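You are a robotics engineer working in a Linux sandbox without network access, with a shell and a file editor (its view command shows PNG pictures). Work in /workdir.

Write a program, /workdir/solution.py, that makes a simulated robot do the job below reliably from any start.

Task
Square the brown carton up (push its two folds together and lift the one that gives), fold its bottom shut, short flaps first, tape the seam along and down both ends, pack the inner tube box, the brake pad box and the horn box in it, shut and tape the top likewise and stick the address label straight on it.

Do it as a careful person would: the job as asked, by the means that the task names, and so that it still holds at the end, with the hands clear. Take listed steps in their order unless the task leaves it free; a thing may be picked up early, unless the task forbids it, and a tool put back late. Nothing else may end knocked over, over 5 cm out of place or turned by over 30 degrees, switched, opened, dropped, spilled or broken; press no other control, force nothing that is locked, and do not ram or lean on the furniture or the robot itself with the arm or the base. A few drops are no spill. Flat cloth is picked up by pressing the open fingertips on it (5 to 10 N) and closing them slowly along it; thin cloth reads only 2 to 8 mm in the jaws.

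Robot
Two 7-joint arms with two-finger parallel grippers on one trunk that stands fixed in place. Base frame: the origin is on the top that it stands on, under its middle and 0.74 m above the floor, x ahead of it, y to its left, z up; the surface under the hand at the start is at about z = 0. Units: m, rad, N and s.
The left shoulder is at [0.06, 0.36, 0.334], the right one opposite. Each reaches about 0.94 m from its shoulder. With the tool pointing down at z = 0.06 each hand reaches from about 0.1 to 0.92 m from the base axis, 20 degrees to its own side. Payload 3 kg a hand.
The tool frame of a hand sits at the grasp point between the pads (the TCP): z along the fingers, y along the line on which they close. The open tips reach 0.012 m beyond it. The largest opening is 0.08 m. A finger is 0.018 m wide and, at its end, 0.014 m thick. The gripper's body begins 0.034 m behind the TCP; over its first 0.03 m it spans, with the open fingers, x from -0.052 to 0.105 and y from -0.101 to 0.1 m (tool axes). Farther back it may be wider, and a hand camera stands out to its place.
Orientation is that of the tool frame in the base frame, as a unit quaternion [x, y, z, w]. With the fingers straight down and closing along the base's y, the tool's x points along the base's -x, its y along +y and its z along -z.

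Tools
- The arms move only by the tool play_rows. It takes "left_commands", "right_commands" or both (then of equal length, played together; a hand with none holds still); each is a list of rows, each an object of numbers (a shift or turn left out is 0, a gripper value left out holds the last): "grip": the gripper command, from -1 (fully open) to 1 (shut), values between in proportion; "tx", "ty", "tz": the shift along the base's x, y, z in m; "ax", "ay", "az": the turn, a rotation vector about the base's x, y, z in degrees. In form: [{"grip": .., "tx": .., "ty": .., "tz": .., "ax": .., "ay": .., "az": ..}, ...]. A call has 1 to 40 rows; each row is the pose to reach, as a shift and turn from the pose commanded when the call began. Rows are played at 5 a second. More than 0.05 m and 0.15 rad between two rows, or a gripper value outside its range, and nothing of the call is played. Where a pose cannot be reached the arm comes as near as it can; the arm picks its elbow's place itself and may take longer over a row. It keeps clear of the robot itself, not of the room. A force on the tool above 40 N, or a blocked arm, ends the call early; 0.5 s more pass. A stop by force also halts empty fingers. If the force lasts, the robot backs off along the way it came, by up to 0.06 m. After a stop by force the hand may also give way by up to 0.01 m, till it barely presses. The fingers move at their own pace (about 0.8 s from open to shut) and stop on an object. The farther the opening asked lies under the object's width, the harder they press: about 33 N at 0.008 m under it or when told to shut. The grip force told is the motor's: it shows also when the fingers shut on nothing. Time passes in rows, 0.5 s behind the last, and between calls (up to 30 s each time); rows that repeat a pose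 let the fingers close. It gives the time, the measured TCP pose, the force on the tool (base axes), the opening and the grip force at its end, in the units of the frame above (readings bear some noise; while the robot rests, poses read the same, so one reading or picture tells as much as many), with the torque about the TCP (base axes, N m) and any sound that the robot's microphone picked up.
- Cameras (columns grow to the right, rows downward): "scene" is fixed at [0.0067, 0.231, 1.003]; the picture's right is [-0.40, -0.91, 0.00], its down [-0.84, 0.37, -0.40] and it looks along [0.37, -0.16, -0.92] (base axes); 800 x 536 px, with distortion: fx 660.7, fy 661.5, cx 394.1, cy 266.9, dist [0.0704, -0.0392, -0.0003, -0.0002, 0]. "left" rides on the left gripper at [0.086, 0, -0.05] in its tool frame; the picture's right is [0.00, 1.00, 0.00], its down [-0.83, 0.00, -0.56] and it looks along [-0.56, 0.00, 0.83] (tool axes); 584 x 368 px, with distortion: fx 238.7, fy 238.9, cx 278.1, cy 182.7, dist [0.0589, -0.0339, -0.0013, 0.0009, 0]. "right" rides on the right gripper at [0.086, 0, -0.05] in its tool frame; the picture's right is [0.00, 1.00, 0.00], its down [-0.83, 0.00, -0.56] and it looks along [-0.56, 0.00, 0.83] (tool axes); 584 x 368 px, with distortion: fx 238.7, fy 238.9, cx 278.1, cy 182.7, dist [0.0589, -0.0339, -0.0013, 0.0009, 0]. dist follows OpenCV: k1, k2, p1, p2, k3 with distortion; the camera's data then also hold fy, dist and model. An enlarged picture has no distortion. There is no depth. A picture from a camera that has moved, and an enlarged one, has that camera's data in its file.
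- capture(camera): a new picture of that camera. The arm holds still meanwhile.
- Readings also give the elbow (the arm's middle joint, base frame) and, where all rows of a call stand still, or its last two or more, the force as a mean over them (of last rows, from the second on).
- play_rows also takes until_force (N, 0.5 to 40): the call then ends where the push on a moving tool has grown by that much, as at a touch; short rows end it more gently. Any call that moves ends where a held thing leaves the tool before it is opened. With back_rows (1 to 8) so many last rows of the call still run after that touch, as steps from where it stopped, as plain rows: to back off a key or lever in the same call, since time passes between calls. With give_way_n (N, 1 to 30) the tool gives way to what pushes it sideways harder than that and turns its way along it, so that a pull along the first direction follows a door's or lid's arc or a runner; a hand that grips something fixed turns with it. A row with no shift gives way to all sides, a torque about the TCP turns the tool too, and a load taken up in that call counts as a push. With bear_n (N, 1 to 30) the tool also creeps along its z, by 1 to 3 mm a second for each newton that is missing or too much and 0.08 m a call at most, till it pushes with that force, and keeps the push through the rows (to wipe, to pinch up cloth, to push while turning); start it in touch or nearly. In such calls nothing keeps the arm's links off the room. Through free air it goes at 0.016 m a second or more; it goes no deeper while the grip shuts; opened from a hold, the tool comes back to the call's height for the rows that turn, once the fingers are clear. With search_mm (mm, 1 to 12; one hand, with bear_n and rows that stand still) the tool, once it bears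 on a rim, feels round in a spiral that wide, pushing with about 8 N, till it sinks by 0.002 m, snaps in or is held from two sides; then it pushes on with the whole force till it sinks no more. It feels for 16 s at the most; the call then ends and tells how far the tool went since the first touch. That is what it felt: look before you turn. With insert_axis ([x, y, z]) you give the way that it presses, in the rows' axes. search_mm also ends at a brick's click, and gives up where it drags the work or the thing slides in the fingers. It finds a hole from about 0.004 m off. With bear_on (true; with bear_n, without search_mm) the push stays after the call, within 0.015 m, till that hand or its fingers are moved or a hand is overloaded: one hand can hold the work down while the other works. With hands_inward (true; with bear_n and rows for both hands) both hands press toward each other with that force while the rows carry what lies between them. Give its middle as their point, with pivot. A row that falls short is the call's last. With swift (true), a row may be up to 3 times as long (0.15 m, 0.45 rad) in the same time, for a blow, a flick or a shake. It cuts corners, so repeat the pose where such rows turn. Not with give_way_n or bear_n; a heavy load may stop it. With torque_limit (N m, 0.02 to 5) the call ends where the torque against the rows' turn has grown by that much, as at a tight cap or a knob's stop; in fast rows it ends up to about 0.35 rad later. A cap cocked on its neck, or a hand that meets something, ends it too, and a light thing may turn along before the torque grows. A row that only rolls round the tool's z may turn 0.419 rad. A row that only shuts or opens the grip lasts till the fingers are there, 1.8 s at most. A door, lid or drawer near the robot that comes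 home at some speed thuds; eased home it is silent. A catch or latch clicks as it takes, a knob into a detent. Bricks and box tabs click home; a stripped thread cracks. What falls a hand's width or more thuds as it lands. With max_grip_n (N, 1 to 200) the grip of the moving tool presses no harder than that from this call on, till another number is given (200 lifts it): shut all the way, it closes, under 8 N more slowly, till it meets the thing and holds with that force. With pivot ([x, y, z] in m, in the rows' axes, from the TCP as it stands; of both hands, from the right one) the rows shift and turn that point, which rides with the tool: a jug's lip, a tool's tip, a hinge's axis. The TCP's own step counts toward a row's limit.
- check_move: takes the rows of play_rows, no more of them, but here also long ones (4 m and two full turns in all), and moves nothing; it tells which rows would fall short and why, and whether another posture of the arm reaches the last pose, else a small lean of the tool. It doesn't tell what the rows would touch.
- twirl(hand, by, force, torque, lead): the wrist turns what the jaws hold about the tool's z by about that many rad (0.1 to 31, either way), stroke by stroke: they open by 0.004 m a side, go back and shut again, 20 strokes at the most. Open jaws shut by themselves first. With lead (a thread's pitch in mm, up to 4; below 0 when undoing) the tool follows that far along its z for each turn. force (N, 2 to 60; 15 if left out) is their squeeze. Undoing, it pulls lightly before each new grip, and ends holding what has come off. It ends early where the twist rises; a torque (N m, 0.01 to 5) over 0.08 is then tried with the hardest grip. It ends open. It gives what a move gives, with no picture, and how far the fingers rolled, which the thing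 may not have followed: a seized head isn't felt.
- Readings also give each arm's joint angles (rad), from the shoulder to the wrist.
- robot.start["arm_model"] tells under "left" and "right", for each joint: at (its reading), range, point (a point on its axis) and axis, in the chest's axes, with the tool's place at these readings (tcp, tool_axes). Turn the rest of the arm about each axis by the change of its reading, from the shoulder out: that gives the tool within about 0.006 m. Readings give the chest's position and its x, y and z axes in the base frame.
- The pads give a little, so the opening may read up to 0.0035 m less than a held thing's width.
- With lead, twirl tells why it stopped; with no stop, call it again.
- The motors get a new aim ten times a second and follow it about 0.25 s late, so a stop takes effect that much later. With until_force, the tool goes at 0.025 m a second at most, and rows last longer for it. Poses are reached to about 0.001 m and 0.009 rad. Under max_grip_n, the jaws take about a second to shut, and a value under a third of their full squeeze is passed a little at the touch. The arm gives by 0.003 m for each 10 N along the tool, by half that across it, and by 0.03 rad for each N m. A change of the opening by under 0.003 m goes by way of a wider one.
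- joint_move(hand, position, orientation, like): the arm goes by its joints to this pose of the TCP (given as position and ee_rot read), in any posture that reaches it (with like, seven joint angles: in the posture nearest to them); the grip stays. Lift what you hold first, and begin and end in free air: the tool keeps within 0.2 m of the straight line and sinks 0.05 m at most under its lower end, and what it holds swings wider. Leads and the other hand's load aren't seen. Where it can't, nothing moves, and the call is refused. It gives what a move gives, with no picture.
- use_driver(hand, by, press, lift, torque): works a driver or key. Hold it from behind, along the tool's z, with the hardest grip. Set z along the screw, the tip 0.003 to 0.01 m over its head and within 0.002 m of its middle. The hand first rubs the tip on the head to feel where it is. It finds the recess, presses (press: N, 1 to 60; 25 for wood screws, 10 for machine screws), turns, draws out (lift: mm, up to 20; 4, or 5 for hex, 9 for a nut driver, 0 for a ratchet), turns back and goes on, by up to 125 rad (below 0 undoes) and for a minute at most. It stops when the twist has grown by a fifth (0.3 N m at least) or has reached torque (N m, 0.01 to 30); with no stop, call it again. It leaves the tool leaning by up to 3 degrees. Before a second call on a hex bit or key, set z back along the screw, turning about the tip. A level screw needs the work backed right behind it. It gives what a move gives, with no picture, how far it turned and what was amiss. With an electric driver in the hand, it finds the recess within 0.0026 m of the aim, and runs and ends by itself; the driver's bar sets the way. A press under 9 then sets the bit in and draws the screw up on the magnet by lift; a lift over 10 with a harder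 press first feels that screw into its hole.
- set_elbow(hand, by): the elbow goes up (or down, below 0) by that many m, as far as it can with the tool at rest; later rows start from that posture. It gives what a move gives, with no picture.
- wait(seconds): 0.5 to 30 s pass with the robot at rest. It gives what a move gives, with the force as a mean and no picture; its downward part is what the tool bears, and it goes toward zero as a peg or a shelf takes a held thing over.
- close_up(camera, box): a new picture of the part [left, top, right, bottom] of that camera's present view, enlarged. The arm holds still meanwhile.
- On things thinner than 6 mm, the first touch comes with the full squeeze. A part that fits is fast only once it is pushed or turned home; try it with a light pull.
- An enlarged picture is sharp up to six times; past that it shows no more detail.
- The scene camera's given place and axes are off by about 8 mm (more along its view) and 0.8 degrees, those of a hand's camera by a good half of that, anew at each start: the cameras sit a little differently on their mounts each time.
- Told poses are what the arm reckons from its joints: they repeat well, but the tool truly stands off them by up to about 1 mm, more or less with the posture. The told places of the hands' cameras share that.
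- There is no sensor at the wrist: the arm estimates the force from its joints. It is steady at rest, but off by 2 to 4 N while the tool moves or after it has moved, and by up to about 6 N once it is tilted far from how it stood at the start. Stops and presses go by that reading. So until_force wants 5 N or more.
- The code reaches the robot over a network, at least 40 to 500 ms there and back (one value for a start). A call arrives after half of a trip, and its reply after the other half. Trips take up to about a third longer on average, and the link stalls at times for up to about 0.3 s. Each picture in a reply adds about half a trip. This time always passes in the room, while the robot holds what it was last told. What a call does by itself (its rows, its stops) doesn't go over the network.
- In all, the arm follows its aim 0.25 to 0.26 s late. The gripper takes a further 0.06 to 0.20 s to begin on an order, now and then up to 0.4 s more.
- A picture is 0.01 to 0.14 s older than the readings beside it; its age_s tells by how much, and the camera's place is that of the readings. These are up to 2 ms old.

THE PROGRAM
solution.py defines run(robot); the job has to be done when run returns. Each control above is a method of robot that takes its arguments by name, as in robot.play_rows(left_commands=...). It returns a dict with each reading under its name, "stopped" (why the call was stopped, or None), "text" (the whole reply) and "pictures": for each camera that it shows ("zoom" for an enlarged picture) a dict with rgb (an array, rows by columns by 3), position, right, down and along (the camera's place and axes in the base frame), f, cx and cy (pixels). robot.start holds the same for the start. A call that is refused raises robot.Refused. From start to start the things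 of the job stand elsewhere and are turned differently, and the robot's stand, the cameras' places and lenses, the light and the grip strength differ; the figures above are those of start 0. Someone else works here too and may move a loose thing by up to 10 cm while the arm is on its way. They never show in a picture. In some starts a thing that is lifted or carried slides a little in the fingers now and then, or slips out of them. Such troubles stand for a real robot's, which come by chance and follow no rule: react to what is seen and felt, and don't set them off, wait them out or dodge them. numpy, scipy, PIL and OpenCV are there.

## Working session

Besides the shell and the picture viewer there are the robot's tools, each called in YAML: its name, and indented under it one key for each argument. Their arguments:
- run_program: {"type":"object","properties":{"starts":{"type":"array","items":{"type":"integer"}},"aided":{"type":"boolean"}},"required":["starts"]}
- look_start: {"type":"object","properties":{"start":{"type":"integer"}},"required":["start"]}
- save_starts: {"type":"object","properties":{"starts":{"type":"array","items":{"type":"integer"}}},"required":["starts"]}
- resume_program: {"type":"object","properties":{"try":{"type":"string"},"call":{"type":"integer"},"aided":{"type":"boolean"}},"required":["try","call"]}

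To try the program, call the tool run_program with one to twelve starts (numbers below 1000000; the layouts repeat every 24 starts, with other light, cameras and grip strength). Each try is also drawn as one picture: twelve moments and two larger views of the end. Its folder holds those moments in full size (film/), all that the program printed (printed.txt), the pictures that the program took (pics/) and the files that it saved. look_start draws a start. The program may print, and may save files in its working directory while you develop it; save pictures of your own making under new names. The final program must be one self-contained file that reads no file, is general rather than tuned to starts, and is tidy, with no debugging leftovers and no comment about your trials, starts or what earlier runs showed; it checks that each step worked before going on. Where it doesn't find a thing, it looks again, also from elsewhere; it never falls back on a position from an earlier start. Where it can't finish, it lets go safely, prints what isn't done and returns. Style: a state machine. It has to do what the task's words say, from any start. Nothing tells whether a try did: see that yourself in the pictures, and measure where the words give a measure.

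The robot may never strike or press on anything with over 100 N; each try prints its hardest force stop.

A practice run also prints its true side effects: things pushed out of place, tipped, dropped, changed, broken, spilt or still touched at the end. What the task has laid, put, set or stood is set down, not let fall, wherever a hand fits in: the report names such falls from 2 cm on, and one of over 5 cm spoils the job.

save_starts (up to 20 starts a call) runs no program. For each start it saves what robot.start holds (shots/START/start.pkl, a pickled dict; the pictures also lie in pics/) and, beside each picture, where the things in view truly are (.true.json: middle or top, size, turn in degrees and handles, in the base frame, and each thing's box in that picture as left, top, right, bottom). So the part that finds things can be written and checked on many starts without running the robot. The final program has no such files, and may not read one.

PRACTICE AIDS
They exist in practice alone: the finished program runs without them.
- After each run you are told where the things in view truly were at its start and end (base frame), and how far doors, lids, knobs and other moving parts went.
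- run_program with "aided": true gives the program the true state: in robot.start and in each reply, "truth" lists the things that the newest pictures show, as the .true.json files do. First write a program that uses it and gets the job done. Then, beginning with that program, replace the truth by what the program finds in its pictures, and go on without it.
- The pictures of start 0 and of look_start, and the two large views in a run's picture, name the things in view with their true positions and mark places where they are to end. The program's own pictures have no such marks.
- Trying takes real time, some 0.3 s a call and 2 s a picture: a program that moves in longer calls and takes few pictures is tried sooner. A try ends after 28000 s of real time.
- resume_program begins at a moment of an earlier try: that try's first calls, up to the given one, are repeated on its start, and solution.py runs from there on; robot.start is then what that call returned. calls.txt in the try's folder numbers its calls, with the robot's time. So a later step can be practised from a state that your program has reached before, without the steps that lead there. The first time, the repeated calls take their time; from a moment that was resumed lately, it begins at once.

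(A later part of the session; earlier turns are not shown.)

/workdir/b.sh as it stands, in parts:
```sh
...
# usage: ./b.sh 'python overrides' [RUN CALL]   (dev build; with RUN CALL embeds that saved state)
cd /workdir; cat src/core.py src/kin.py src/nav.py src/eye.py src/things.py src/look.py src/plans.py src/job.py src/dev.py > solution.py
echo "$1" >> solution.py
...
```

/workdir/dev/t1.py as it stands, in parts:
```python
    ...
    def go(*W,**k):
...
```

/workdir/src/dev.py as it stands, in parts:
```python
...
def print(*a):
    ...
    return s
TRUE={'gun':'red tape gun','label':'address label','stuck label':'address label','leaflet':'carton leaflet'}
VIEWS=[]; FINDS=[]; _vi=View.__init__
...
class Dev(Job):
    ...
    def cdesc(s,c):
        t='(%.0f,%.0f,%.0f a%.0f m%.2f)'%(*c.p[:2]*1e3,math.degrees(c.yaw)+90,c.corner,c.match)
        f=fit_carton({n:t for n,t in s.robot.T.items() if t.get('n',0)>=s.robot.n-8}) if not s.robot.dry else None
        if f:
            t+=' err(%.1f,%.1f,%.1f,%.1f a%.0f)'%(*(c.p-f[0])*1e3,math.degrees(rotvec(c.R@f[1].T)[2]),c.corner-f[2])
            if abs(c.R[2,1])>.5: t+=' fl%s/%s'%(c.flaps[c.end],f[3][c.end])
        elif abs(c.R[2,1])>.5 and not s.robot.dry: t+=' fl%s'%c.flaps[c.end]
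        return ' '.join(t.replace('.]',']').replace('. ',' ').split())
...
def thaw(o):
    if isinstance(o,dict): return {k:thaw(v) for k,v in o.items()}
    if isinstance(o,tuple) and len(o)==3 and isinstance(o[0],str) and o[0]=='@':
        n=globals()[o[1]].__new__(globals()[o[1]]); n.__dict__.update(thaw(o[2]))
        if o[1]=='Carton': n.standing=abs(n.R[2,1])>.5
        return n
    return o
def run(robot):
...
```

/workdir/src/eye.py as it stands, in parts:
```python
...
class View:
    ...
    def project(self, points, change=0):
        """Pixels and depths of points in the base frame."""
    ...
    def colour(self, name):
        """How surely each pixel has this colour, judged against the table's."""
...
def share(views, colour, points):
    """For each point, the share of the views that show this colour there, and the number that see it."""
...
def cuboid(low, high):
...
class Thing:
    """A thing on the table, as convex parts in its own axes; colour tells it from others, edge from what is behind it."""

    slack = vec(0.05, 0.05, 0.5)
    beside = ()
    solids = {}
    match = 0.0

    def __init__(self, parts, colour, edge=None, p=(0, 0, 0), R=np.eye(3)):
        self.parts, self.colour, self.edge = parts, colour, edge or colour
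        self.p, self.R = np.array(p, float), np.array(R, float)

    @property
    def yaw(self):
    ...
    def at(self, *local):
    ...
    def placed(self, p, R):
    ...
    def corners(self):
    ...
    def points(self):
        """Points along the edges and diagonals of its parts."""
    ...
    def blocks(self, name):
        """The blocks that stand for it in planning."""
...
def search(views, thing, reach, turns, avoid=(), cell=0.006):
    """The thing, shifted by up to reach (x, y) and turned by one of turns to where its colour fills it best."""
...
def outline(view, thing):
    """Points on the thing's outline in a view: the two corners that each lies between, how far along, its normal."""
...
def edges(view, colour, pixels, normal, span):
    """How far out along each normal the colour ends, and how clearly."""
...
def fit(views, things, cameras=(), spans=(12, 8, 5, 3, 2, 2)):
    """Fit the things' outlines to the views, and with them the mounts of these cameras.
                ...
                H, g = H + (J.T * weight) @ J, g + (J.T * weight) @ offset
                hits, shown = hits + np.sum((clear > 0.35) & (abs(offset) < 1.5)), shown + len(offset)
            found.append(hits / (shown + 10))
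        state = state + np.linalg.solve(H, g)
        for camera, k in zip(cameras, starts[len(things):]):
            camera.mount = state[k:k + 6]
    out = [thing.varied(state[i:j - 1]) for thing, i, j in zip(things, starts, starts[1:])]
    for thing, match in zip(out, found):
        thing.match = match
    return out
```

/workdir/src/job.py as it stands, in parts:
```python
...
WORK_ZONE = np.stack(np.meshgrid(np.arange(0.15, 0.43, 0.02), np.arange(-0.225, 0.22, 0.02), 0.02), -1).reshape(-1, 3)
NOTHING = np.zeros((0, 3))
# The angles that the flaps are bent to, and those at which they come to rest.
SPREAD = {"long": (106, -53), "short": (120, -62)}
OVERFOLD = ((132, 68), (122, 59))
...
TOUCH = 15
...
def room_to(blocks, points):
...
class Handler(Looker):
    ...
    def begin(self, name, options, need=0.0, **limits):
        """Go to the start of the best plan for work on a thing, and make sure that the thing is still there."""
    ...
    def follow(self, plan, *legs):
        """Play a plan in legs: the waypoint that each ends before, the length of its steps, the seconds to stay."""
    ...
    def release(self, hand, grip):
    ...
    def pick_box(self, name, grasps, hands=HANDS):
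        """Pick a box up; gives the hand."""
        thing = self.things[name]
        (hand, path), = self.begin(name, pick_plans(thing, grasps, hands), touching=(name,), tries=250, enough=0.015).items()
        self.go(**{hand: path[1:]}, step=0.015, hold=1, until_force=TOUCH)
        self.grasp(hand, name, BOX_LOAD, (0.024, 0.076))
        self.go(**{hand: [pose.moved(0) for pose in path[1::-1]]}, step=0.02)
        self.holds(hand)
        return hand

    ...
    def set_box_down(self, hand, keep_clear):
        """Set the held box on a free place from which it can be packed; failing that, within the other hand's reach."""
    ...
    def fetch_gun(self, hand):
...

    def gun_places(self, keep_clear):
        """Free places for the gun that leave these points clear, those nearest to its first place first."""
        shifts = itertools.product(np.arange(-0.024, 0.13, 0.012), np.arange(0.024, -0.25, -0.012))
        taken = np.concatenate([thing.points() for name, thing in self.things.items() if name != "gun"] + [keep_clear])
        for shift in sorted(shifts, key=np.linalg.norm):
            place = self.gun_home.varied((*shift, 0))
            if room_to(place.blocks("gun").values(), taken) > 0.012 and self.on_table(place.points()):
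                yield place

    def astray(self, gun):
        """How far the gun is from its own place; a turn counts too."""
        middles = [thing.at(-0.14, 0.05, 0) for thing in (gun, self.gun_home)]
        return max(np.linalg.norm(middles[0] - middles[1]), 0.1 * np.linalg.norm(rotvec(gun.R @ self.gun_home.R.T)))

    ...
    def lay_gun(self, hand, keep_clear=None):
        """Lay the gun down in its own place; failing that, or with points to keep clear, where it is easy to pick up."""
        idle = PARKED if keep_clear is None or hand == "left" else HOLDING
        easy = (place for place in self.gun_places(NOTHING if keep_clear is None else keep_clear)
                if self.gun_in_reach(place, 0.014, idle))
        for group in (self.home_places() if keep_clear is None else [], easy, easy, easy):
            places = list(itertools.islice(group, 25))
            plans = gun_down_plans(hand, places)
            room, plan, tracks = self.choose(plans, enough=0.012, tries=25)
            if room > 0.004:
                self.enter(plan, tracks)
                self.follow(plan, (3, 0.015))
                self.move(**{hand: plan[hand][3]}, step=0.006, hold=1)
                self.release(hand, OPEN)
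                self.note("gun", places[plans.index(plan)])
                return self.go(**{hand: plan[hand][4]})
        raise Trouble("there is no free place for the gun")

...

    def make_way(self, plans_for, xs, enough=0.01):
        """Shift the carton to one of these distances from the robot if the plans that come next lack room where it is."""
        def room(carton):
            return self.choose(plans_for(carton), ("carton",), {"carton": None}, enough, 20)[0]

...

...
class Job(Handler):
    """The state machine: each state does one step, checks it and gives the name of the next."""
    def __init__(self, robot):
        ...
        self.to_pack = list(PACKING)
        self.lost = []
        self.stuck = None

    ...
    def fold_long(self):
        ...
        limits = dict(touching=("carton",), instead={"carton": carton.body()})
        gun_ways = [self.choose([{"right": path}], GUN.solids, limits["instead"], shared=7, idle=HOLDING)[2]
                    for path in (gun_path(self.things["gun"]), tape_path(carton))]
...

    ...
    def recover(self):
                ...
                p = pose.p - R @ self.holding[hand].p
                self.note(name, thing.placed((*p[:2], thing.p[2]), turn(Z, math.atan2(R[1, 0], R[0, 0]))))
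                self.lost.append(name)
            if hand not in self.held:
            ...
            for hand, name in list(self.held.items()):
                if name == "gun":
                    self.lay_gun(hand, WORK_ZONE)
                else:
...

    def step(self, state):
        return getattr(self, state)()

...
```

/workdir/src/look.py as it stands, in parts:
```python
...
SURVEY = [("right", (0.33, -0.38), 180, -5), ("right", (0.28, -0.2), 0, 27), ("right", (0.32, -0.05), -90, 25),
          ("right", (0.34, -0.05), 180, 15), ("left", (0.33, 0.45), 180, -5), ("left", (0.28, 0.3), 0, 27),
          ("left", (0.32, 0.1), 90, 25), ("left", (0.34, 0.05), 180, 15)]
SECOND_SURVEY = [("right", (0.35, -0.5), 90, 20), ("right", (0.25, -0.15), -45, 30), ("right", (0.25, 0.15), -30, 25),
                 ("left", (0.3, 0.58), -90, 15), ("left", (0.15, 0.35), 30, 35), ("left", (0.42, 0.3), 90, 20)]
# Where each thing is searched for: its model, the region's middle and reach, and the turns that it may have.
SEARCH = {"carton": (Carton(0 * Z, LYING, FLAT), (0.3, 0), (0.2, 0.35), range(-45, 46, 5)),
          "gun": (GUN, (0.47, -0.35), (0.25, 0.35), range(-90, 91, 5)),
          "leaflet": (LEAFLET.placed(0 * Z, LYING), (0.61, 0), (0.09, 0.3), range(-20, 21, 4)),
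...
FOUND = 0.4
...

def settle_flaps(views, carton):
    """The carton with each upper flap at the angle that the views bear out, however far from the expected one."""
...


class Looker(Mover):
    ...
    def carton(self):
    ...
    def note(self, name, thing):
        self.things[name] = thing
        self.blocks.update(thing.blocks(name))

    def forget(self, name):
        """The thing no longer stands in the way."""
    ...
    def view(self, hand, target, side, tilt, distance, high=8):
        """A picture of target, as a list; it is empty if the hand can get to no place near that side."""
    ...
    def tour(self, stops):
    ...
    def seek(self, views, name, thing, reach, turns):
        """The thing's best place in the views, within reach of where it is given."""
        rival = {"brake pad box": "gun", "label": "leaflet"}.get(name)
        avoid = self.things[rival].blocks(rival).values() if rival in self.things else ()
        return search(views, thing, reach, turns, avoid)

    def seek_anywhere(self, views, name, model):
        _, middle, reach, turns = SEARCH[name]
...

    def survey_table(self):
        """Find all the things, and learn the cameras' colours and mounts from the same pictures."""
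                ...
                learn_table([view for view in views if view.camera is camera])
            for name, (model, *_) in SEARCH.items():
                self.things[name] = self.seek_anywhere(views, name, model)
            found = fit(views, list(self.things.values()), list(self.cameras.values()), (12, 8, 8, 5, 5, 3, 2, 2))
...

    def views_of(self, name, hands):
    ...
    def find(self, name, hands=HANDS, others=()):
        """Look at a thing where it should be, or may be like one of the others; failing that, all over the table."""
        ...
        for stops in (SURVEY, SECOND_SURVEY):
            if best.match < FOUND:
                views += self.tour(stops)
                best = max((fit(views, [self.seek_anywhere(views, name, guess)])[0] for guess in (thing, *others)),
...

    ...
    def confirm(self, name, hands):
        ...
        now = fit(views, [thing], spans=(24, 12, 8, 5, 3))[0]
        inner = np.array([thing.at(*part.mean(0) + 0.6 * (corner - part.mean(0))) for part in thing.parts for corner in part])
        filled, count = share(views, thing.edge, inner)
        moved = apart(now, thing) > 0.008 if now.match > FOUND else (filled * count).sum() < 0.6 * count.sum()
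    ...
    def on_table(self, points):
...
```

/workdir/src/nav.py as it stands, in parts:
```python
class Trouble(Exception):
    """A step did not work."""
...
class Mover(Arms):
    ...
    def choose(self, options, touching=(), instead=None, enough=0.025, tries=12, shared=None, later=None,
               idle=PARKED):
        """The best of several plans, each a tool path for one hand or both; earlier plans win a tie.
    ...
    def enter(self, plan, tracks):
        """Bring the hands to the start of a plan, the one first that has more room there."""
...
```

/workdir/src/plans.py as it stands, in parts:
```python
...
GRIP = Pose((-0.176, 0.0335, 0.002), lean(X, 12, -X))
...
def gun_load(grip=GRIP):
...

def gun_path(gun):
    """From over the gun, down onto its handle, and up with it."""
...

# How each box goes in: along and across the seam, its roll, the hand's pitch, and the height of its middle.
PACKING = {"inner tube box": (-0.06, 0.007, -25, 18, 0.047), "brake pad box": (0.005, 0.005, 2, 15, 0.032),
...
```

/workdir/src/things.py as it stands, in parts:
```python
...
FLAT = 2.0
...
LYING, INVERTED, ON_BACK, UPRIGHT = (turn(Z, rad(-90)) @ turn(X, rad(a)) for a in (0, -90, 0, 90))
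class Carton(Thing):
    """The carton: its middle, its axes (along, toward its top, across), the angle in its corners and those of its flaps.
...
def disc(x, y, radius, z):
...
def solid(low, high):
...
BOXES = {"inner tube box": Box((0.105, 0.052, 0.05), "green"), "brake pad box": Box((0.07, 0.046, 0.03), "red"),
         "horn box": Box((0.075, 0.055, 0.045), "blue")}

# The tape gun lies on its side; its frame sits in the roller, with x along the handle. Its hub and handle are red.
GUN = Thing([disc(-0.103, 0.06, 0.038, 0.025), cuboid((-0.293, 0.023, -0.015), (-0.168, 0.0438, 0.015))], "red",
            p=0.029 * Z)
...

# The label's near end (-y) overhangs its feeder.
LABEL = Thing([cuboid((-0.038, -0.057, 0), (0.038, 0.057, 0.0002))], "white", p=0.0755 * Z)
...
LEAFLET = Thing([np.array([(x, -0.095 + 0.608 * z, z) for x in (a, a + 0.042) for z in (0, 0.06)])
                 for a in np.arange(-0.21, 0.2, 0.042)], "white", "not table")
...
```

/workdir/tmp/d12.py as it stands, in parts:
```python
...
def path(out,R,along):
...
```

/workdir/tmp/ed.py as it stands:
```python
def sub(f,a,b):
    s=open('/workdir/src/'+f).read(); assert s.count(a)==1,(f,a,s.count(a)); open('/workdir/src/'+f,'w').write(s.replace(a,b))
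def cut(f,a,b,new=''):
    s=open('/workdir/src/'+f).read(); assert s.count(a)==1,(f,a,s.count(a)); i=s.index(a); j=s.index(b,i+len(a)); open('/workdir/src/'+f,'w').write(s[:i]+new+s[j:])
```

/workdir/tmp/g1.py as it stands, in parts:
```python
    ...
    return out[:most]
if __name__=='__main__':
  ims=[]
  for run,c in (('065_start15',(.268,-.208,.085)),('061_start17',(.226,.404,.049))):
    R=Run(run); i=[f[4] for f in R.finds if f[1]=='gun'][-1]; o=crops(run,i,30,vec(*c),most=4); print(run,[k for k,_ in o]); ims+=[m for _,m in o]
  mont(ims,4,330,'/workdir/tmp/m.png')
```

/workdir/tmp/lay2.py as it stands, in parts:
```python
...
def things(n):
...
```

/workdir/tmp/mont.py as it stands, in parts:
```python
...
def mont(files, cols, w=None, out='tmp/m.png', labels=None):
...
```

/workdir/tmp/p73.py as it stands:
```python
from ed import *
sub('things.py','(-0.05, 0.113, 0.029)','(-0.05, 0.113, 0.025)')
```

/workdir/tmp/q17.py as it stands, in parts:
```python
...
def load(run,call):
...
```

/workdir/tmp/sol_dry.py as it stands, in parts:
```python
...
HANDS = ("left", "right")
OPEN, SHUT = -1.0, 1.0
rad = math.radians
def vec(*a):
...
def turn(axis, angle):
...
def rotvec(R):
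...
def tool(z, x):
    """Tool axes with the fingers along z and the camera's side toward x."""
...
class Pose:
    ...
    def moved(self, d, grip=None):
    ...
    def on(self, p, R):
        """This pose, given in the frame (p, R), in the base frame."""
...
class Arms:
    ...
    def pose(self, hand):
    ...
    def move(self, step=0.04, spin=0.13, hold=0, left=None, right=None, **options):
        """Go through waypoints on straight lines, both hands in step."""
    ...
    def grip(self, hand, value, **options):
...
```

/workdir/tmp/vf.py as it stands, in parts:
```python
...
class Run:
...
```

```bash
cd /workdir && cp -r src src_0700 && cat > tmp/p3.py <<'E'
from ed import *
cut('things.py','''# The tape gun lies on its side;''','''# The label's near end''','''
class Gun(Thing):
    """The tape gun; its frame sits in the roller, with x along the handle and z away from the side plate.

    Lying on that plate, it is told by its red handle and hub; fallen in another way, by its whole outline.
    """

    handle = cuboid((-0.293, 0.023, -0.015), (-0.168, 0.0438, 0.015))
    hub = disc(-0.103, 0.06, 0.038, 0.025)
    whole = [handle, np.concatenate([disc(-0.103, 0.06, 0.053, z) for z in (-0.025, 0.025)]),
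             np.array([(x, y, -0.029) for x, y in ((-0.172, 0.012), (-0.172, 0.06), (-0.075, 0.07), (0, 0.01), (0, -0.01))]),
             np.array([(x, y, z) for x, y in ((-0.057, 0.084), (-0.01, -0.008), (0.008, -0.01), (0.011, 0.005))
                       for z in (-0.025, 0.025)])]
    solids = {"gun roll": solid((-0.156, 0.007, -0.029), (-0.05, 0.113, 0.025)),
              "gun head": solid((-0.06, -0.012, -0.029), (0.013, 0.05, 0.029)),
              "gun handle": solid((-0.295, 0.02, -0.029), (-0.15, 0.047, 0.016))}

    def __init__(self, middle=0 * Z, yaw=0.0, roll=0, raised=0):
        """The gun on the table, rolled about its handle, and with that raised by so many degrees."""
        R = turn(Z, yaw) @ turn(Y, rad(raised)) @ turn(X, rad(roll))
        p = middle - R @ vec(-0.14, 0.05, 0)
        p[2] = -(np.concatenate(self.whole) @ R[2]).min()
        super().__init__(self.whole if roll else [self.hub, self.handle], "red", "not table" if roll else None, p, R)
        self.fallen, self.coloured = bool(roll), 1 if roll else None

    @property
    def middle(self):
        return self.at(-0.14, 0.05, 0)

    def mishaps(self):
        return [Gun(self.middle, self.yaw + half, *stance) for half in (0, math.pi)
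                for stance in ((0, 0), (180, 0), (90, -4), (-90, -21), (-90, 48))]


''')
sub('eye.py','''    beside = ()
''','''    coloured = None
    beside = ()
''')
sub('eye.py','''for part in thing.parts
                      for a, b in itertools.combinations_with_replacement''','''for part in thing.parts[:thing.coloured]
                      for a, b in itertools.combinations_with_replacement''')
sub('look.py','''"gun": (GUN, ''','''"gun": (Gun(), ''')
sub('job.py','GUN.solids','Gun.solids')
sub('job.py','''        middles = [thing.at(-0.14, 0.05, 0) for thing in (gun, self.gun_home)]
        return max(np.linalg.norm(middles[0] - middles[1]), 0.1 * np.linalg.norm(rotvec(gun.R @ self.gun_home.R.T)))''','''        home = self.gun_home
        return max(np.linalg.norm(gun.middle - home.middle), 0.1 * np.linalg.norm(rotvec(gun.R @ home.R.T)))''')
sub('dev.py',"""        if o[1]=='Carton': n.standing=abs(n.R[2,1])>.5
""","""        if o[1]=='Carton': n.standing=abs(n.R[2,1])>.5
        if o[1]=='Thing' and n.colour=='red': n=Gun().placed(n.p,n.R)
""")
E
cd tmp && python3 p3.py && grep -n "GUN\b" ../src/*.py; cat > g4.py <<'E'
from g1 import *
import time
ST=((0,0),(180,0),(90,-4),(-90,-21),(-90,48))
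for run in ('065_start15','061_start17','054_start7'):
    try: R=Run(run)
    except Exception as e: print(run,repr(e)); continue
    f=[f for f in R.finds if f[1]=='gun'][-1]; T=f[6]['red tape gun']; print(run,f[4:6],T['centre'],T['yaw'],T['tilt'])
    views=[R.view(k) for k in range(f[4],f[5])][:10]; t=time.time()
    for k,g in enumerate(thaw(f[2]).mishaps()):
        s=search(views,g.placed((.35,0,g.p[2]),g.R),(.35,.8),range(-90,91,5)); r=fit(views,[s])[0]
        print('  ',ST[k%5],r.middle*1e3,'%.0f m%.2f'%(math.degrees(r.yaw),r.match),np.array([100*fit([v],[r],spans=(2,))[0].match for v in views]))
    print(time.time()-t)
E
python3 g4.py
```

```text
065_start15 [120, 136] [0.268, -0.208, 0.085] -82.0 90
   (0, 0) [260. 513.  29.] -19 m0.16 [ 0.  0.  0.  0.  0.  0.  7. 19.  0.  7.]
   (180, 0) [369. 604.  25.] 47 m0.11 [ 0.  0.  0.  0.  0.  0. 11.  5.  0. 17.]
   (90, -4) [346. 620.  50.] 59 m0.07 [0. 0. 0. 0. 0. 0. 7. 8. 0. 3.]
   (-90, -21) [360. 610.  49.] 45 m0.12 [ 0.  0.  0.  0. 14.  0. 10.  9.  0. 16.]
   (-90, 48) [230. -95.  86.] 116 m0.04 [6. 3. 0. 1. 4. 3. 0. 0. 0. 6.]
   (0, 0) [266. 531.  29.] -48 m0.13 [ 0.  0.  0.  0.  0.  0.  9. 15.  0.  7.]
   (180, 0) [276. 405.  25.] -91 m0.03 [0. 0. 0. 0. 0. 2. 5. 5. 0. 4.]
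   (90, -4) [318. 407.  50.] -69 m0.06 [0. 0. 0. 0. 7. 0. 4. 4. 0. 3.]
   (-90, -21) [346. 419.  49.] -53 m0.08 [ 0.  0.  0.  0.  0.  3. 10. 10.  3.  8.]
   (-90, 48) [ 267. -203.   86.] -81 m0.28 [13. 17. 30. 29. 36. 36.  0.  0.  0. 36.]
10.387991189956665
061_start17 [135, 151] [0.226, 0.404, 0.049] -89.0 90
   (0, 0) [236. 499.  29.] -116 m0.10 [ 5.  7.  0.  0.  0.  0.  9. 12.  0.  2.]
   (180, 0) [174. 406.  25.] -107 m0.14 [15. 21.  0.  3.  0.  0.  9. 17.  9.  7.]
   (90, -4) [223. 394.  50.] -91 m0.15 [ 9. 10.  0.  3. 26.  4. 25. 15.  6.  6.]
   (-90, -21) [227. 403.  49.] -89 m0.52 [51. 44.  0.  0. 66. 71. 31. 38. 38. 37.]
   (-90, 48) [302.  -4.  86.] -27 m0.02 [0. 1. 1. 1. 2. 3. 3. 1. 1. 2.]
   (0, 0) [237. 432.  29.] 81 m0.14 [ 9.  7.  0.  0.  3.  0.  9. 10. 11.  4.]
   (180, 0) [262. 566.  25.] 69 m0.17 [18. 25.  0.  0.  0.  0.  7. 14.  0. 11.]
   (90, -4) [239. 574.  50.] 77 m0.14 [ 8.  9.  0.  0.  0.  0. 13. 13.  0. 21.]
   (-90, -21) [219. 495.  49.] 99 m0.11 [ 7.  8.  0.  0. 14.  8.  9. 14. 22.  5.]
   (-90, 48) [-103.  157.   86.] 26 m0.02 [0. 4. 0. 0. 8. 0. 0. 2. 0. 0.]
10.765196084976196Traceback (most recent call last):
  File "/workdir/tmp/g4.py", line 7, in <module>
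    f=[f for f in R.finds if f[1]=='gun'][-1]; T=f[6]['red tape gun']; print(run,f[4:6],T['centre'],T['yaw'],T['tilt'])
      ~~~~~~~~~~~~~~~~~~~~~~~~~~~~~~~~~~~^^^^
IndexError: list index out of range
```

```bash
cd /workdir/tmp && cat > g5.py <<'E'
from g1 import *
def over(v,g,size=.19,W=330):
    px,d=v.project(g.middle[None]); r=int(size*240/d[0]); u,w=np.int32(px[0]); k=W/(2*r)
    cut=lambda im:cv2.resize(np.pad(im,((300,300),(300,300),(0,0)))[300+w-r:300+w+r,300+u-r:300+u+r],(W,W),interpolation=cv2.INTER_CUBIC)
    a,b,t,n=outline(v,g); c=g.corners(); p=v.project(c[a]+t*(c[b]-c[a]))[0]; off,cl=edges(v,g.edge,p,n,2); out=[]
    for im in (cut(v.rgb[...,::-1]),cut(np.uint8(255*v.colour(g.edge))[...,None].repeat(3,2))):
        for q,o,e in zip(p,off,cl): cv2.circle(im,tuple(np.int32((q-(u-r,w-r)+.5)*k).tolist()),2,(0,255,0) if e>.35 and abs(o)<1.5 else (255,0,255),-1)
        out.append(im)
    return out
if __name__=='__main__':
  ims=[]
  for run,g,ks in (('065_start15',Gun(vec(.267,-.203,0),rad(-81),-90,48),(2,3)),('061_start17',Gun(vec(.227,.403,0),rad(-89),-90,-21),(1,6))):
    R=Run(run); f=[f for f in R.finds if f[1]=='gun'][-1]; views=[R.view(k) for k in range(f[4],f[5])][:10]; g=fit(views,[g])[0]
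    for k in ks: ims+=over(views[k],g)
  mont(ims,4,330,'/workdir/tmp/m.png')
E
python3 g5.py
```

```text
(no output)
```

View /workdir/tmp/m.png

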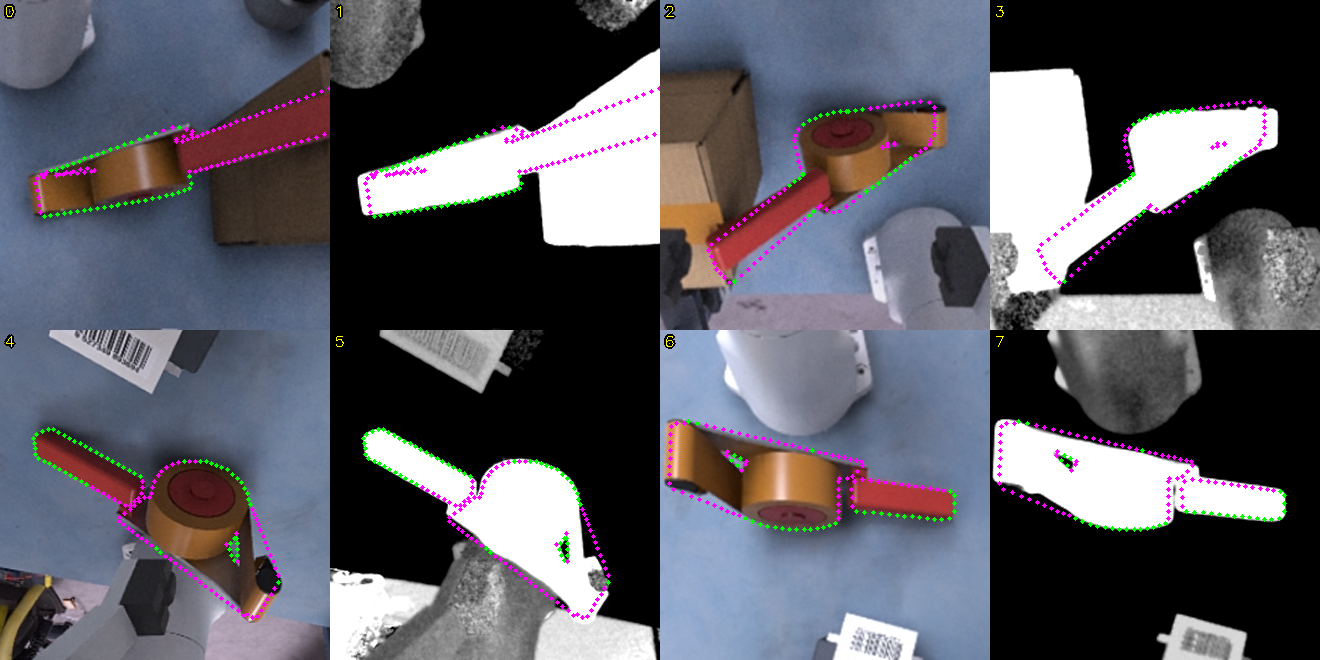

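```bash
cd /workdir && cat > tmp/p4.py <<'E'
from ed import *
cut('things.py','''class Gun(Thing):''','''# The label's near end''','''class Gun(Thing):
    """The tape gun; its frame sits in the roller, with x along the handle and z away from the side plate.

    It is told by its red handle and, as it lies on that plate, by its red hub.
    """

    handle = cuboid((-0.293, 0.023, -0.015), (-0.168, 0.0438, 0.015))
    body = np.concatenate([handle] + [disc(*wheel, z) for wheel in ((-0.103, 0.06, 0.053), (0, 0, 0.012))
                                      for z in (-0.029, 0.025)])
    solids = {"gun roll": solid((-0.156, 0.007, -0.029), (-0.05, 0.113, 0.025)),
              "gun head": solid((-0.06, -0.012, -0.029), (0.013, 0.05, 0.029)),
              "gun handle": solid((-0.295, 0.02, -0.029), (-0.15, 0.047, 0.016))}

    def __init__(self, middle=0 * Z, yaw=0.0, rolled=0, raised=0):
        """The gun on the table, rolled about its handle and with that raised by so many degrees."""
        R = turn(Z, yaw) @ turn(Y, rad(raised)) @ turn(X, rad(rolled))
        p = middle - R @ vec(-0.14, 0.05, 0)
        p[2] = -(self.body @ R[2]).min()
        super().__init__([self.handle] + [disc(-0.103, 0.06, 0.038, 0.025)] * (not rolled), "red", None, p, R)
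        self.rolled, self.raised = rolled, raised
        self.slack = vec(0.05, 0.05, 0.5, *[5] * bool(rolled))

    @property
    def middle(self):
        return self.at(-0.14, 0.05, 0)

    def varied(self, change):
        gun = super().varied(change)
        return Gun(gun.middle, gun.yaw, self.rolled, self.raised + change[3]) if self.rolled else gun

    def borne_out(self, views):
        """The handle alone tells little of how a fallen gun lies: the roll has to be there too."""
        ring = self.p + disc(-0.103, 0.06, 0.045, 0) @ self.R.T
        return share(views, "not table", ring)[0].mean() ** 2 if self.rolled else 1.0

    def mishaps(self):
        return [Gun(self.middle, self.yaw + half, *stance) for half in (0, math.pi)
                for stance in ((0, 0), (180, 0), (90, -4), (-90, -21), (-90, 46))]


''')
sub('eye.py','''    coloured = None
''','')
sub('eye.py','thing.parts[:thing.coloured]','thing.parts')
sub('eye.py','''    def mishaps(self):''','''    def borne_out(self, views):
        """How far the views bear the thing out in what its outline does not tell."""
        return 1.0

    def mishaps(self):''')
sub('eye.py','''        thing.match = match
''','''        thing.match = match * thing.borne_out(views)
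''')
sub('look.py','''        rival = {"brake pad box": "gun", "label": "leaflet"}.get(name)
''','''        rival = {"brake pad box": "gun", "gun": "brake pad box", "label": "leaflet"}.get(name)
''')
E
cd tmp && python3 p4.py && sed -i "s/('065_start15','061_start17','054_start7')/('065_start15','061_start17','061_start8','061_start9')/; s/range(-90,91,5)); r=/range(-90,91,5),[B.block()]); r=/; s/^    views=/    B=thaw(pickle.load(open('\/workdir\/runs\/%s\/states.pkl'%run,'rb')).popitem()[1][1])['things']['brake pad box']\n    views=/; s/,np.array(\[100\*fit.*$/,'%.0f %.2f'%(r.raised,r.borne_out(views)))/" g4.py && python3 g4.py
```

```text
065_start15 [120, 136] [0.268, -0.208, 0.085] -82.0 90
   (0, 0) [260. 513.  29.] -19 m0.16 0 1.00
   (180, 0) [344. 625.  26.] 67 m0.08 -2 0.49
   (90, -4) [328. 576.  55.] 42 m0.04 -3 0.31
   (-90, -21) [390. 470.  49.] -22 m0.00 -21 0.00
   (-90, 48) [ 270. -114.   86.] 74 m0.10 47 0.82
   (0, 0) [266. 531.  29.] -48 m0.13 0 1.00
   (180, 0) [220. 499.  27.] -135 m0.00 -5 0.00
   (90, -4) [237. 487.  45.] -137 m0.00 -7 0.00
   (-90, -21) [350. 428.  63.] -54 m0.01 -27 0.08
   (-90, 48) [ 267. -209.   84.] -82 m0.61 42 0.81
6.425710201263428
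061_start17 [135, 151] [0.226, 0.404, 0.049] -89.0 90
   (0, 0) [236. 499.  29.] -116 m0.10 0 1.00
   (180, 0) [166. 407.  26.] -111 m0.07 0 0.17
   (90, -4) [195. 402.  50.] -104 m0.10 -5 0.26
   (-90, -21) [226. 403.  51.] -89 m0.75 -22 1.00
   (-90, 48) [-24. 569.  85.] -23 m0.00 46 0.34
   (0, 0) [237. 432.  29.] 81 m0.14 0 1.00
   (180, 0) [265. 565.  28.] 69 m0.00 1 0.00
   (90, -4) [255. 566.  52.] 64 m0.00 -4 0.00
   (-90, -21) [267. 564.  50.] 61 m0.00 -18 0.00
   (-90, 48) [279. 430.  89.] 164 m0.02 51 0.16
7.03764533996582
061_start8 [146, 148] [0.35, -0.378, 0.029] -21.0 0
   (0, 0) [ 349. -379.   29.] -20 m0.91 0 1.00
   (180, 0) [ 447. -405.   28.] -3 m0.01 1 0.04
   (90, -4) [ 449. -382.   54.] -1 m0.00 -3 0.01
   (-90, -21) [ 451. -375.   54.] 3 m0.00 -23 0.00
   (-90, 48) [ 401. -371.   84.] 74 m0.00 44 0.44
   (0, 0) [ 425. -385.   29.] 160 m0.90 0 1.00
   (180, 0) [ 266. -364.   28.] -180 m0.01 1 0.06
   (90, -4) [ 269. -379.   49.] 178 m0.02 -5 0.13
   (-90, -21) [ 265. -376.   49.] 177 m0.02 -20 0.16
   (-90, 48) [ 402. -370.   84.] 75 m0.01 45 0.44
2.117341995239258
061_start9 [129, 131] [0.387, -0.381, 0.029] 0.0 0
   (0, 0) [ 388. -383.   29.] -0 m0.80 0 1.00
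   (180, 0) [ 490. -377.   27.] 16 m0.02 1 0.11
   (90, -4) [ 468. -326.   55.] 32 m0.02 -3 0.19
   (-90, -21) [ 488. -355.   51.] 16 m0.00 -22 0.00
   (-90, 48) [ 416. -362.   85.] 89 m0.01 46 0.44
   (0, 0) [ 460. -391.   29.] 138 m0.57 0 1.00
   (180, 0) [ 307. -395.   28.] -164 m0.01 1 0.05
   (90, -4) [ 314. -411.   49.] -162 m0.01 -5 0.09
   (-90, -21) [ 314. -416.   49.] -160 m0.00 -20 0.05
   (-90, 48) [ 416. -365.   85.] -175 m0.05 46 0.49
2.005167245864868
```

```bash
cd /workdir && cat > tmp/p5.py <<'E'
from ed import *
cut('things.py','''        """The handle alone tells little''','''    def mishaps(self):
        return [Gun(''','''        """Both the handle and the roll have to be in sight: one of them does not tell how the gun lies."""
        handle = share(views, "red", np.linspace(self.at(-0.28, 0.0335, 0), self.at(-0.18, 0.0335, 0), 6))[0].mean()
        roll = share(views, "not table", self.p + disc(-0.103, 0.06, 0.045, 0) @ self.R.T)[0].mean()
        return min(1, handle / 0.3) * min(1, roll / 0.8) ** 2

''')
sub('eye.py','''        thing.match = match * thing.borne_out(views)
''','''        thing.match = match
''')
cut('look.py','''    def seek_anywhere(''','''    def survey_table''','''    def seek_in(self, region, views, name, model):
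        middle, reach = region
        return self.seek(views, name, model.placed((*middle, model.p[2]), model.R), reach, SEARCH[name][2])

''')
cut('look.py','''# Where each thing is searched for''','''FOUND =''','''# How each thing is searched for at first: its model, the region's middle and reach, and the turns that it may have.
SEARCH = {"carton": (Carton(0 * Z, LYING, FLAT), ((0.3, 0), (0.2, 0.35)), range(-45, 46, 5)),
          "gun": (Gun(), ((0.47, -0.35), (0.25, 0.35)), range(-90, 91, 5)),
          "leaflet": (LEAFLET.placed(0 * Z, LYING), ((0.61, 0), (0.09, 0.3)), range(-20, 21, 4)),
          "label": (LABEL.placed(LABEL.p, LYING), ((0.42, 0.33), (0.18, 0.3)), range(-50, 51, 5)),
          **{name: (model, ((0.27, 0.25), (0.3, 0.5)), range(0, 180, 10)) for name, model in BOXES.items()}}
WHOLE_TABLE = (0.33, 0), (0.38, 0.8)
''')
sub('look.py','''            for name, (model, *_) in SEARCH.items():
                self.things[name] = self.seek_anywhere(views, name, model)''','''            for name, (model, region, _) in SEARCH.items():
                self.things[name] = self.seek_in(region, views, name, model)''')
cut('look.py','''        thing = self.things[name]
        views = self.views_of(name, hands)''','''        if best.match < FOUND:
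            raise''','''        guesses, views = (self.things[name], *others), self.views_of(name, hands)
        turns = range(0, 180, 10) if name in BOXES else range(-40, 41, 5)
        fits = [judge(views, guess) for guess in guesses]
        if views and max(found.match for found in fits) < 0.85:
            fits += [judge(views, self.seek(views, name, guess, (0.11, 0.11), turns)) for guess in guesses]
        best = max(fits, key=lambda found: found.match - 0.04 * (found is not fits[0]))
        region = SEARCH[name][1] if name == "label" else WHOLE_TABLE
        for stops in (SURVEY, SECOND_SURVEY):
            if best.match < FOUND:
                views += self.tour(stops)
                fits = [judge(views, self.seek_in(region, views, name, guess)) for guess in guesses]
                best = max(fits, key=lambda found: found.match)
''')
sub('look.py','''def settle_flaps(''','''def judge(views, guess):
    found = fit(views, [guess])[0]
    found.match *= found.borne_out(views)
    return found


def settle_flaps(''')
sub('look.py','''        self.things[name] = thing
        self.blocks.update''','''        self.things[name] = thing
        self.blocks.update''')
cut('plans.py','''def gun_path(gun):''','''# How each box goes in''','''def gun_path(gun, grip=GRIP):
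    """From over the gun, down onto its handle, and up with it."""
    grasp = grip.on(gun.p, gun.R)
    return [grasp.moved(-0.07 * grasp.R[:, 2], OPEN), grasp.moved(0, OPEN), grasp.moved(0.03 * Z),
            grasp.moved(0.1 * Z + 0.04 * X), grasp.moved(0.16 * Z + 0.05 * X)]


def gun_down_plans(hand, places, grip=GRIP):
    return [{hand: [pose.moved(0) for pose in gun_path(place, grip)[::-1]]} for place in places]


def fallen_gun_plans(gun):
    """Either hand takes the handle of a gun that does not lie on its plate, from the side that is up."""
    up = np.round(gun.R[2] * (0, 1, 1))
    grips = [Pose(vec(x, 0.0335, 0) + 0.002 * up, tool(math.tan(rad(tilt)) * X - up, camera * X))
             for x in (-0.192, -0.215) for tilt in (10, -15, 30) for camera in (-1, 1)]
    return [{hand: gun_path(gun, grip)} for grip in grips for hand in HANDS[::-1]]


def tipped(gun, place):
    """The ways to let go of such a gun at a place so that it settles a quarter turn nearer to lying on its plate."""
    stances = ((-100, 25), (-100, 40)) if gun.rolled == 180 else [(gun.rolled / 2, raised) for raised in (0, 10, 20)]
    return [Gun(place.middle, place.yaw, *stance) for stance in stances]


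''')
sub('job.py','''    def gun_places(self, keep_clear):
        """Free places for the gun that leave these points clear, those nearest to its first place first."""
        shifts = itertools.product(np.arange(-0.024, 0.13, 0.012), np.arange(0.024, -0.25, -0.012))
        taken = np.concatenate([thing.points() for name, thing in self.things.items() if name != "gun"] + [keep_clear])
        for shift in sorted(shifts, key=np.linalg.norm):
            place = self.gun_home.varied((*shift, 0))
            if room_to(place.blocks("gun").values(), taken) > 0.012 and self.on_table(place.points()):
                yield place
''','''    def bare(self, places, keep_clear, margin):
        """Those of these places for the gun that are on the table and clear of the other things and of some points."""
        taken = np.concatenate([thing.points() for name, thing in self.things.items() if name != "gun"] + [keep_clear])
        return (place for place in places
                if room_to(place.blocks("gun").values(), taken) > margin and self.on_table(place.points()))

    def gun_places(self, keep_clear):
        """Free places for the gun, those nearest to its first place first."""
        shifts = itertools.product(np.arange(-0.024, 0.13, 0.012), np.arange(0.024, -0.25, -0.012))
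        places = (self.gun_home.varied((*shift, 0)) for shift in sorted(shifts, key=np.linalg.norm))
        return self.bare(places, keep_clear, 0.012)
''')
cut('job.py','''            places = list(itertools.islice(group, 25))''','''    def make_way''','''            if self.gun_down(hand, list(itertools.islice(group, 25))):
                return
        raise Trouble("there is no free place for the gun")

    def gun_down(self, hand, places, grip=GRIP, **contact):
        """Let go of the gun at the best of these places; gives whether the hand could reach one."""
        plans = gun_down_plans(hand, places, grip)
        room, plan, tracks = self.choose(plans, enough=0.012, tries=25)
        if room > 0.004:
            self.enter(plan, tracks)
            self.follow(plan, (3, 0.015))
            self.move(**{hand: plan[hand][3]}, step=0.006, hold=1, **contact)
            self.release(hand, OPEN)
            self.note("gun", places[plans.index(plan)])
            self.go(**{hand: plan[hand][4]})
        return room > 0.004

    def tip_gun(self, hand):
        """Set a gun that had fallen over down, as near as there is room, so that it tips toward its plate."""
        gun = self.things["gun"]
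        spots = [vec(x, y, 0) for x in (0.25, 0.32, 0.39, 0.46) for y in np.arange(-0.65, 0.66, 0.05)]
        for spot in sorted(spots, key=lambda spot: np.linalg.norm(spot - gun.middle)):
            places = self.bare([Gun(spot, rad(yaw)) for yaw in range(0, 360, 30)], ROBOT_FEET, 0.04)
            places = [place for place in places if self.gun_hands(place, 0.01)]
            if self.gun_down(hand, [way for place in places for way in tipped(gun, place)], self.holding[hand],
                             until_force=TOUCH):
                return
        raise Trouble("there is no free place for the gun")

    def retrieve(self, name):
        """Find a thing that has slipped out, however it has landed; the gun is laid on its plate again."""
        for _ in range(4):
            thing = self.find(name, others=self.things[name].mishaps())
            if name != "gun" or not thing.rolled:
                return
            (hand, path), = self.begin(name, fallen_gun_plans(thing), touching=Gun.solids, tries=24, enough=0.012).items()
            self.go(**{hand: path[1]}, step=0.02, hold=1, until_force=TOUCH)
            self.grasp(hand, name, [], (0.012, 0.036))
            self.load[hand] = gun_load(self.holding[hand])
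            self.go(**{hand: path[2:]}, step=0.012)
            self.tip_gun(hand)
        raise Trouble("the gun does not come to lie on its plate")

    def gun_hands(self, gun, margin):
        """The hands that can pick the gun up from there, the right one first."""
        return [hand for hand in HANDS[::-1]
                if self.choose([{hand: gun_path(gun)}], gun.solids, gun.blocks("gun"), margin + 0.001)[0] > margin]

    def park_gun(self, keep_clear):
        """Where the right hand cannot get at the gun, the left one first brings it within reach."""
        hand = "right" if "right" in self.gun_hands(self.find("gun", ("right",)), 0.004) else "left"
        self.fetch_gun(hand)
        self.lay_gun(hand, keep_clear if hand == "right" else NOTHING)

''')
sub('job.py','''NOTHING = np.zeros((0, 3))
''','''NOTHING = np.zeros((0, 3))
ROBOT_FEET = np.concatenate([disc(0.02, y, 0.1, 0.03) for y in (-0.36, 0, 0.36)])
''')
sub('job.py','self.lost = []','self.lost = set()')
sub('job.py','''                self.note(name, thing.placed((*p[:2], thing.p[2]), turn(Z, math.atan2(R[1, 0], R[0, 0]))))
                self.lost.append(name)''','''                self.note(name, thing.placed(p, turn(Z, math.atan2(R[1, 0], R[0, 0]))).mishaps()[0])
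                self.lost.add(name)''')
cut('job.py','''                if name == "gun":
                    self.lay_gun(hand, WORK_ZONE)''','''    def step(self''','''                if name != "gun":
                    self.set_box_down(hand, WORK_ZONE)
                elif self.things[name].rolled:
                    self.tip_gun(hand)
                else:
                    self.lay_gun(hand, WORK_ZONE)
        for name in list(self.lost):
            self.retrieve(name)
            self.lost.remove(name)

''')
E
cd tmp && python3 p5.py && cat x.sh ../b.sh; cat ../dev/t1.py | head -40
```

```text
#!/bin/sh
# usage: x.sh RUN CALL devfile 'PROG'
cd /workdir; ./b.sh 'ONCE=True' $1 $2; cat $3 >> solution.py; printf 'PROG="""%s"""\n' "$4" >> solution.py
#!/bin/sh
# usage: ./b.sh 'python overrides' [RUN CALL]   (dev build; with RUN CALL embeds that saved state)
cd /workdir; cat src/core.py src/kin.py src/nav.py src/eye.py src/things.py src/look.py src/plans.py src/job.py src/dev.py > solution.py
echo "$1" >> solution.py
[ -n "$2" ] && python3 - "$2" "$3" >> solution.py <<'P'
import sys,pickle,zlib,base64
S=pickle.load(open('/workdir/runs/%s/states.pkl'%sys.argv[1],'rb')); n=int(sys.argv[2])
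print('RESUME=%r'%base64.b64encode(zlib.compress(pickle.dumps((n,*S[n])))).decode())
P
exit 0

np.set_printoptions(precision=1, suppress=True, linewidth=200)
def _tape(self):
    self.grip('right',OPEN)
    self.fetch_gun("right")
    legs = tape_legs(self.carton)
    self.approach([{"right": sum(legs.values(), [])}], -0.015, shared=7, instead={"carton": self.carton.body()})
    droop = 0.8 * (1 - self.handle_seen / max(self.handle_width("right", GRIP), 0.001))
    grip = Pose(GRIP.p, turn(Y, -droop) @ GRIP.R); c=self.carton
    self.go(right=tape_legs(c,grip)["come"], step=0.02, hold=3); free=self.force('right'); self.flush()
    def go(*W,**k):
        self.heard=''; self.move(right=[gun_pose(c,grip,w[0]/1e3,w[1]/1e3,w[2]) for w in W],**k); q=self.pose('right')
        r=(q.p+q.R@(-grip.R.T@grip.p)-c.top())*1e3
        print(W[-1],'%.1f %.1f'%(r@c.along,r[2]),(self.force('right')-free)[1:].round(),self.heard)
    exec(PROG,{**globals(),**locals()})
    return 'done'
Dev.tape=_tape
```

```bash
cd /workdir/tmp && cat > g6.py <<'E'
from r1 import *
ST=((180,0),(90,-4),(-90,-21),(-90,44))
for run,sc in (('065_start15',506),('061_start17',None)):
    S_=pickle.load(open('/workdir/runs/%s/states.pkl'%run,'rb')); sc=sc or max(S_); a=load(run,sc); a.busy=set(); a.load={h:[] for h in HANDS}
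    print(run,a.carton.p*1e3,a.gun_home.middle*1e3,a.things['leaflet'].p*1e3)
    for xy,yaw in (((.267,-.209),-82),((.226,.403),-89),((.27,.3),90),((.3,-.3),60)):
      for st in ST:
        gun=Gun(vec(*xy,0),rad(yaw),*st); a.note('gun',gun); t=time.time(); a.load={h:[] for h in HANDS}
        ops=fallen_gun_plans(gun); r=Job.choose(a,ops,touching=Gun.solids,tries=24,enough=.012); s='%s %d %s pick %.0f'%(xy,yaw,st,1e3*r[0])
        if r[1]:
            (hand,path),=r[1].items(); s+=' '+hand[0]+'#%d %.1fs'%(ops.index(r[1]),time.time()-t); t=time.time()
            a.holding[hand]=grip=Pose((path[1].p-gun.p)@gun.R,gun.R.T@path[1].R); a.load[hand]=gun_load(grip); a.forget('gun'); res=[]
            def down(hand,places,grip,**k):
                plans=gun_down_plans(hand,places,grip); room,plan,tr=Job.choose(a,plans,enough=.012,tries=25)
                if room>.004: res.append((room,places[plans.index(plan)]))
                return room>.004
            a.gun_down=down
            try: a.tip_gun(hand); q=res[0][1]; s+=' put %.0f %s y%.0f r%d %.1fs'%(1e3*res[0][0],q.middle[:2]*1e3,math.degrees(q.yaw),q.raised,time.time()-t)
            except Trouble as e: s+=' NO PLACE %.1fs'%(time.time()-t)
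        print(s)
E
timeout 550 python3 -u g6.py
```

```text
065_start15 [268.   8. 132.] [ 334. -335.   29.] [622. -65.   0.]
(0.267, -0.209) -82 (180, 0) pick -22 r#6 0.1s put 12 [ 320. -250.] y0 r25 0.4s
(0.267, -0.209) -82 (90, -4) pick -75 r#18 0.1s put 12 [ 320. -250.] y-150 r10 0.5s
(0.267, -0.209) -82 (-90, -21) pick -77 r#6 0.1s put 12 [ 320. -250.] y0 r0 0.6s
(0.267, -0.209) -82 (-90, 44) pick 12 l#1 0.1s put 12 [ 320. -300.] y150 r0 1.4s
(0.226, 0.403) -89 (180, 0) pick -12 l#21 0.2s put 12 [ 320. -300.] y150 r40 3.4s
(0.226, 0.403) -89 (90, -4) pick 4 l#11 0.1s put 12 [ 320. -300.] y-120 r20 2.8s
(0.226, 0.403) -89 (-90, -21) pick 12 l#13 0.2s put 12 [ 320. -250.] y180 r0 1.7s
(0.226, 0.403) -89 (-90, 44) pick -15 r#12 0.4s put 12 [ 320. -250.] y180 r0 1.3s
(0.27, 0.3) 90 (180, 0) pick 2 r#4 0.2s put 12 [ 320. -250.] y0 r25 1.9s
(0.27, 0.3) 90 (90, -4) pick -36 r#16 0.2s put 12 [ 320. -250.] y-150 r10 1.6s
(0.27, 0.3) 90 (-90, -21) pick -14 r#6 0.1s put 12 [ 320. -250.] y0 r0 1.4s
(0.27, 0.3) 90 (-90, 44) pick 4 r#10 0.2s put 12 [ 320. -250.] y180 r20 1.2s
(0.3, -0.3) 60 (180, 0) pick 2 l#5 0.1s put 7 [ 250. -350.] y120 r40 2.5s
(0.3, -0.3) 60 (90, -4) pick -36 l#17 0.2s put 12 [ 320. -300.] y60 r10 0.6s
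(0.3, -0.3) 60 (-90, -21) pick -16 l#7 0.2s put 12 [ 320. -300.] y150 r0 0.6s
(0.3, -0.3) 60 (-90, 44) pick 12 r#0 0.1s put 12 [ 320. -300.] y60 r0 0.6s
061_start17 [274.  -6.  53.] [ 337. -175.   29.] [628. 135.   0.]
(0.267, -0.209) -82 (180, 0) pick -44 r#6 0.1s put 12 [ 320. -250.] y0 r25 0.3s
(0.267, -0.209) -82 (90, -4) pick -75 l#7 0.1s put 12 [ 320. -300.] y-60 r10 0.8s
(0.267, -0.209) -82 (-90, -21) pick -109 r#6 0.1s put 12 [ 320. -250.] y0 r0 0.4s
(0.267, -0.209) -82 (-90, 44) pick 12 l#1 0.1s put 12 [ 320. -300.] y150 r0 0.8s
(0.226, 0.403) -89 (180, 0) pick -12 l#21 0.1s put 12 [320. 300.] y180 r40 0.3s
(0.226, 0.403) -89 (90, -4) pick 12 l#21 0.1s put 12 [320. 300.] y180 r10 0.4s
(0.226, 0.403) -89 (-90, -21) pick 12 l#13 0.2s put 12 [320. 250.] y150 r0 1.0s
(0.226, 0.403) -89 (-90, 44) pick -15 r#12 0.6s put 12 [ 460. -200.] y0 r0 1.9s
(0.27, 0.3) 90 (180, 0) pick 9 r#2 0.1s put 12 [ 460. -200.] y0 r25 1.8s
(0.27, 0.3) 90 (90, -4) pick -6 l#11 0.2s put 12 [320. 300.] y180 r10 0.2s
(0.27, 0.3) 90 (-90, -21) pick 12 r#4 0.2s put 12 [ 460. -200.] y0 r0 2.8s
(0.27, 0.3) 90 (-90, 44) pick 4 r#10 0.3s put 12 [ 460. -200.] y0 r0 2.1s
(0.3, -0.3) 60 (180, 0) pick 2 l#5 0.1s put 12 [ 390. -300.] y150 r25 1.9s
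(0.3, -0.3) 60 (90, -4) pick -36 l#17 0.1s put 12 [ 320. -300.] y-60 r20 0.4s
(0.3, -0.3) 60 (-90, -21) pick -16 l#7 0.1s put 12 [ 320. -300.] y150 r0 0.4s
(0.3, -0.3) 60 (-90, 44) pick 12 r#0 0.1s put 12 [ 320. -300.] y150 r0 0.5s
```

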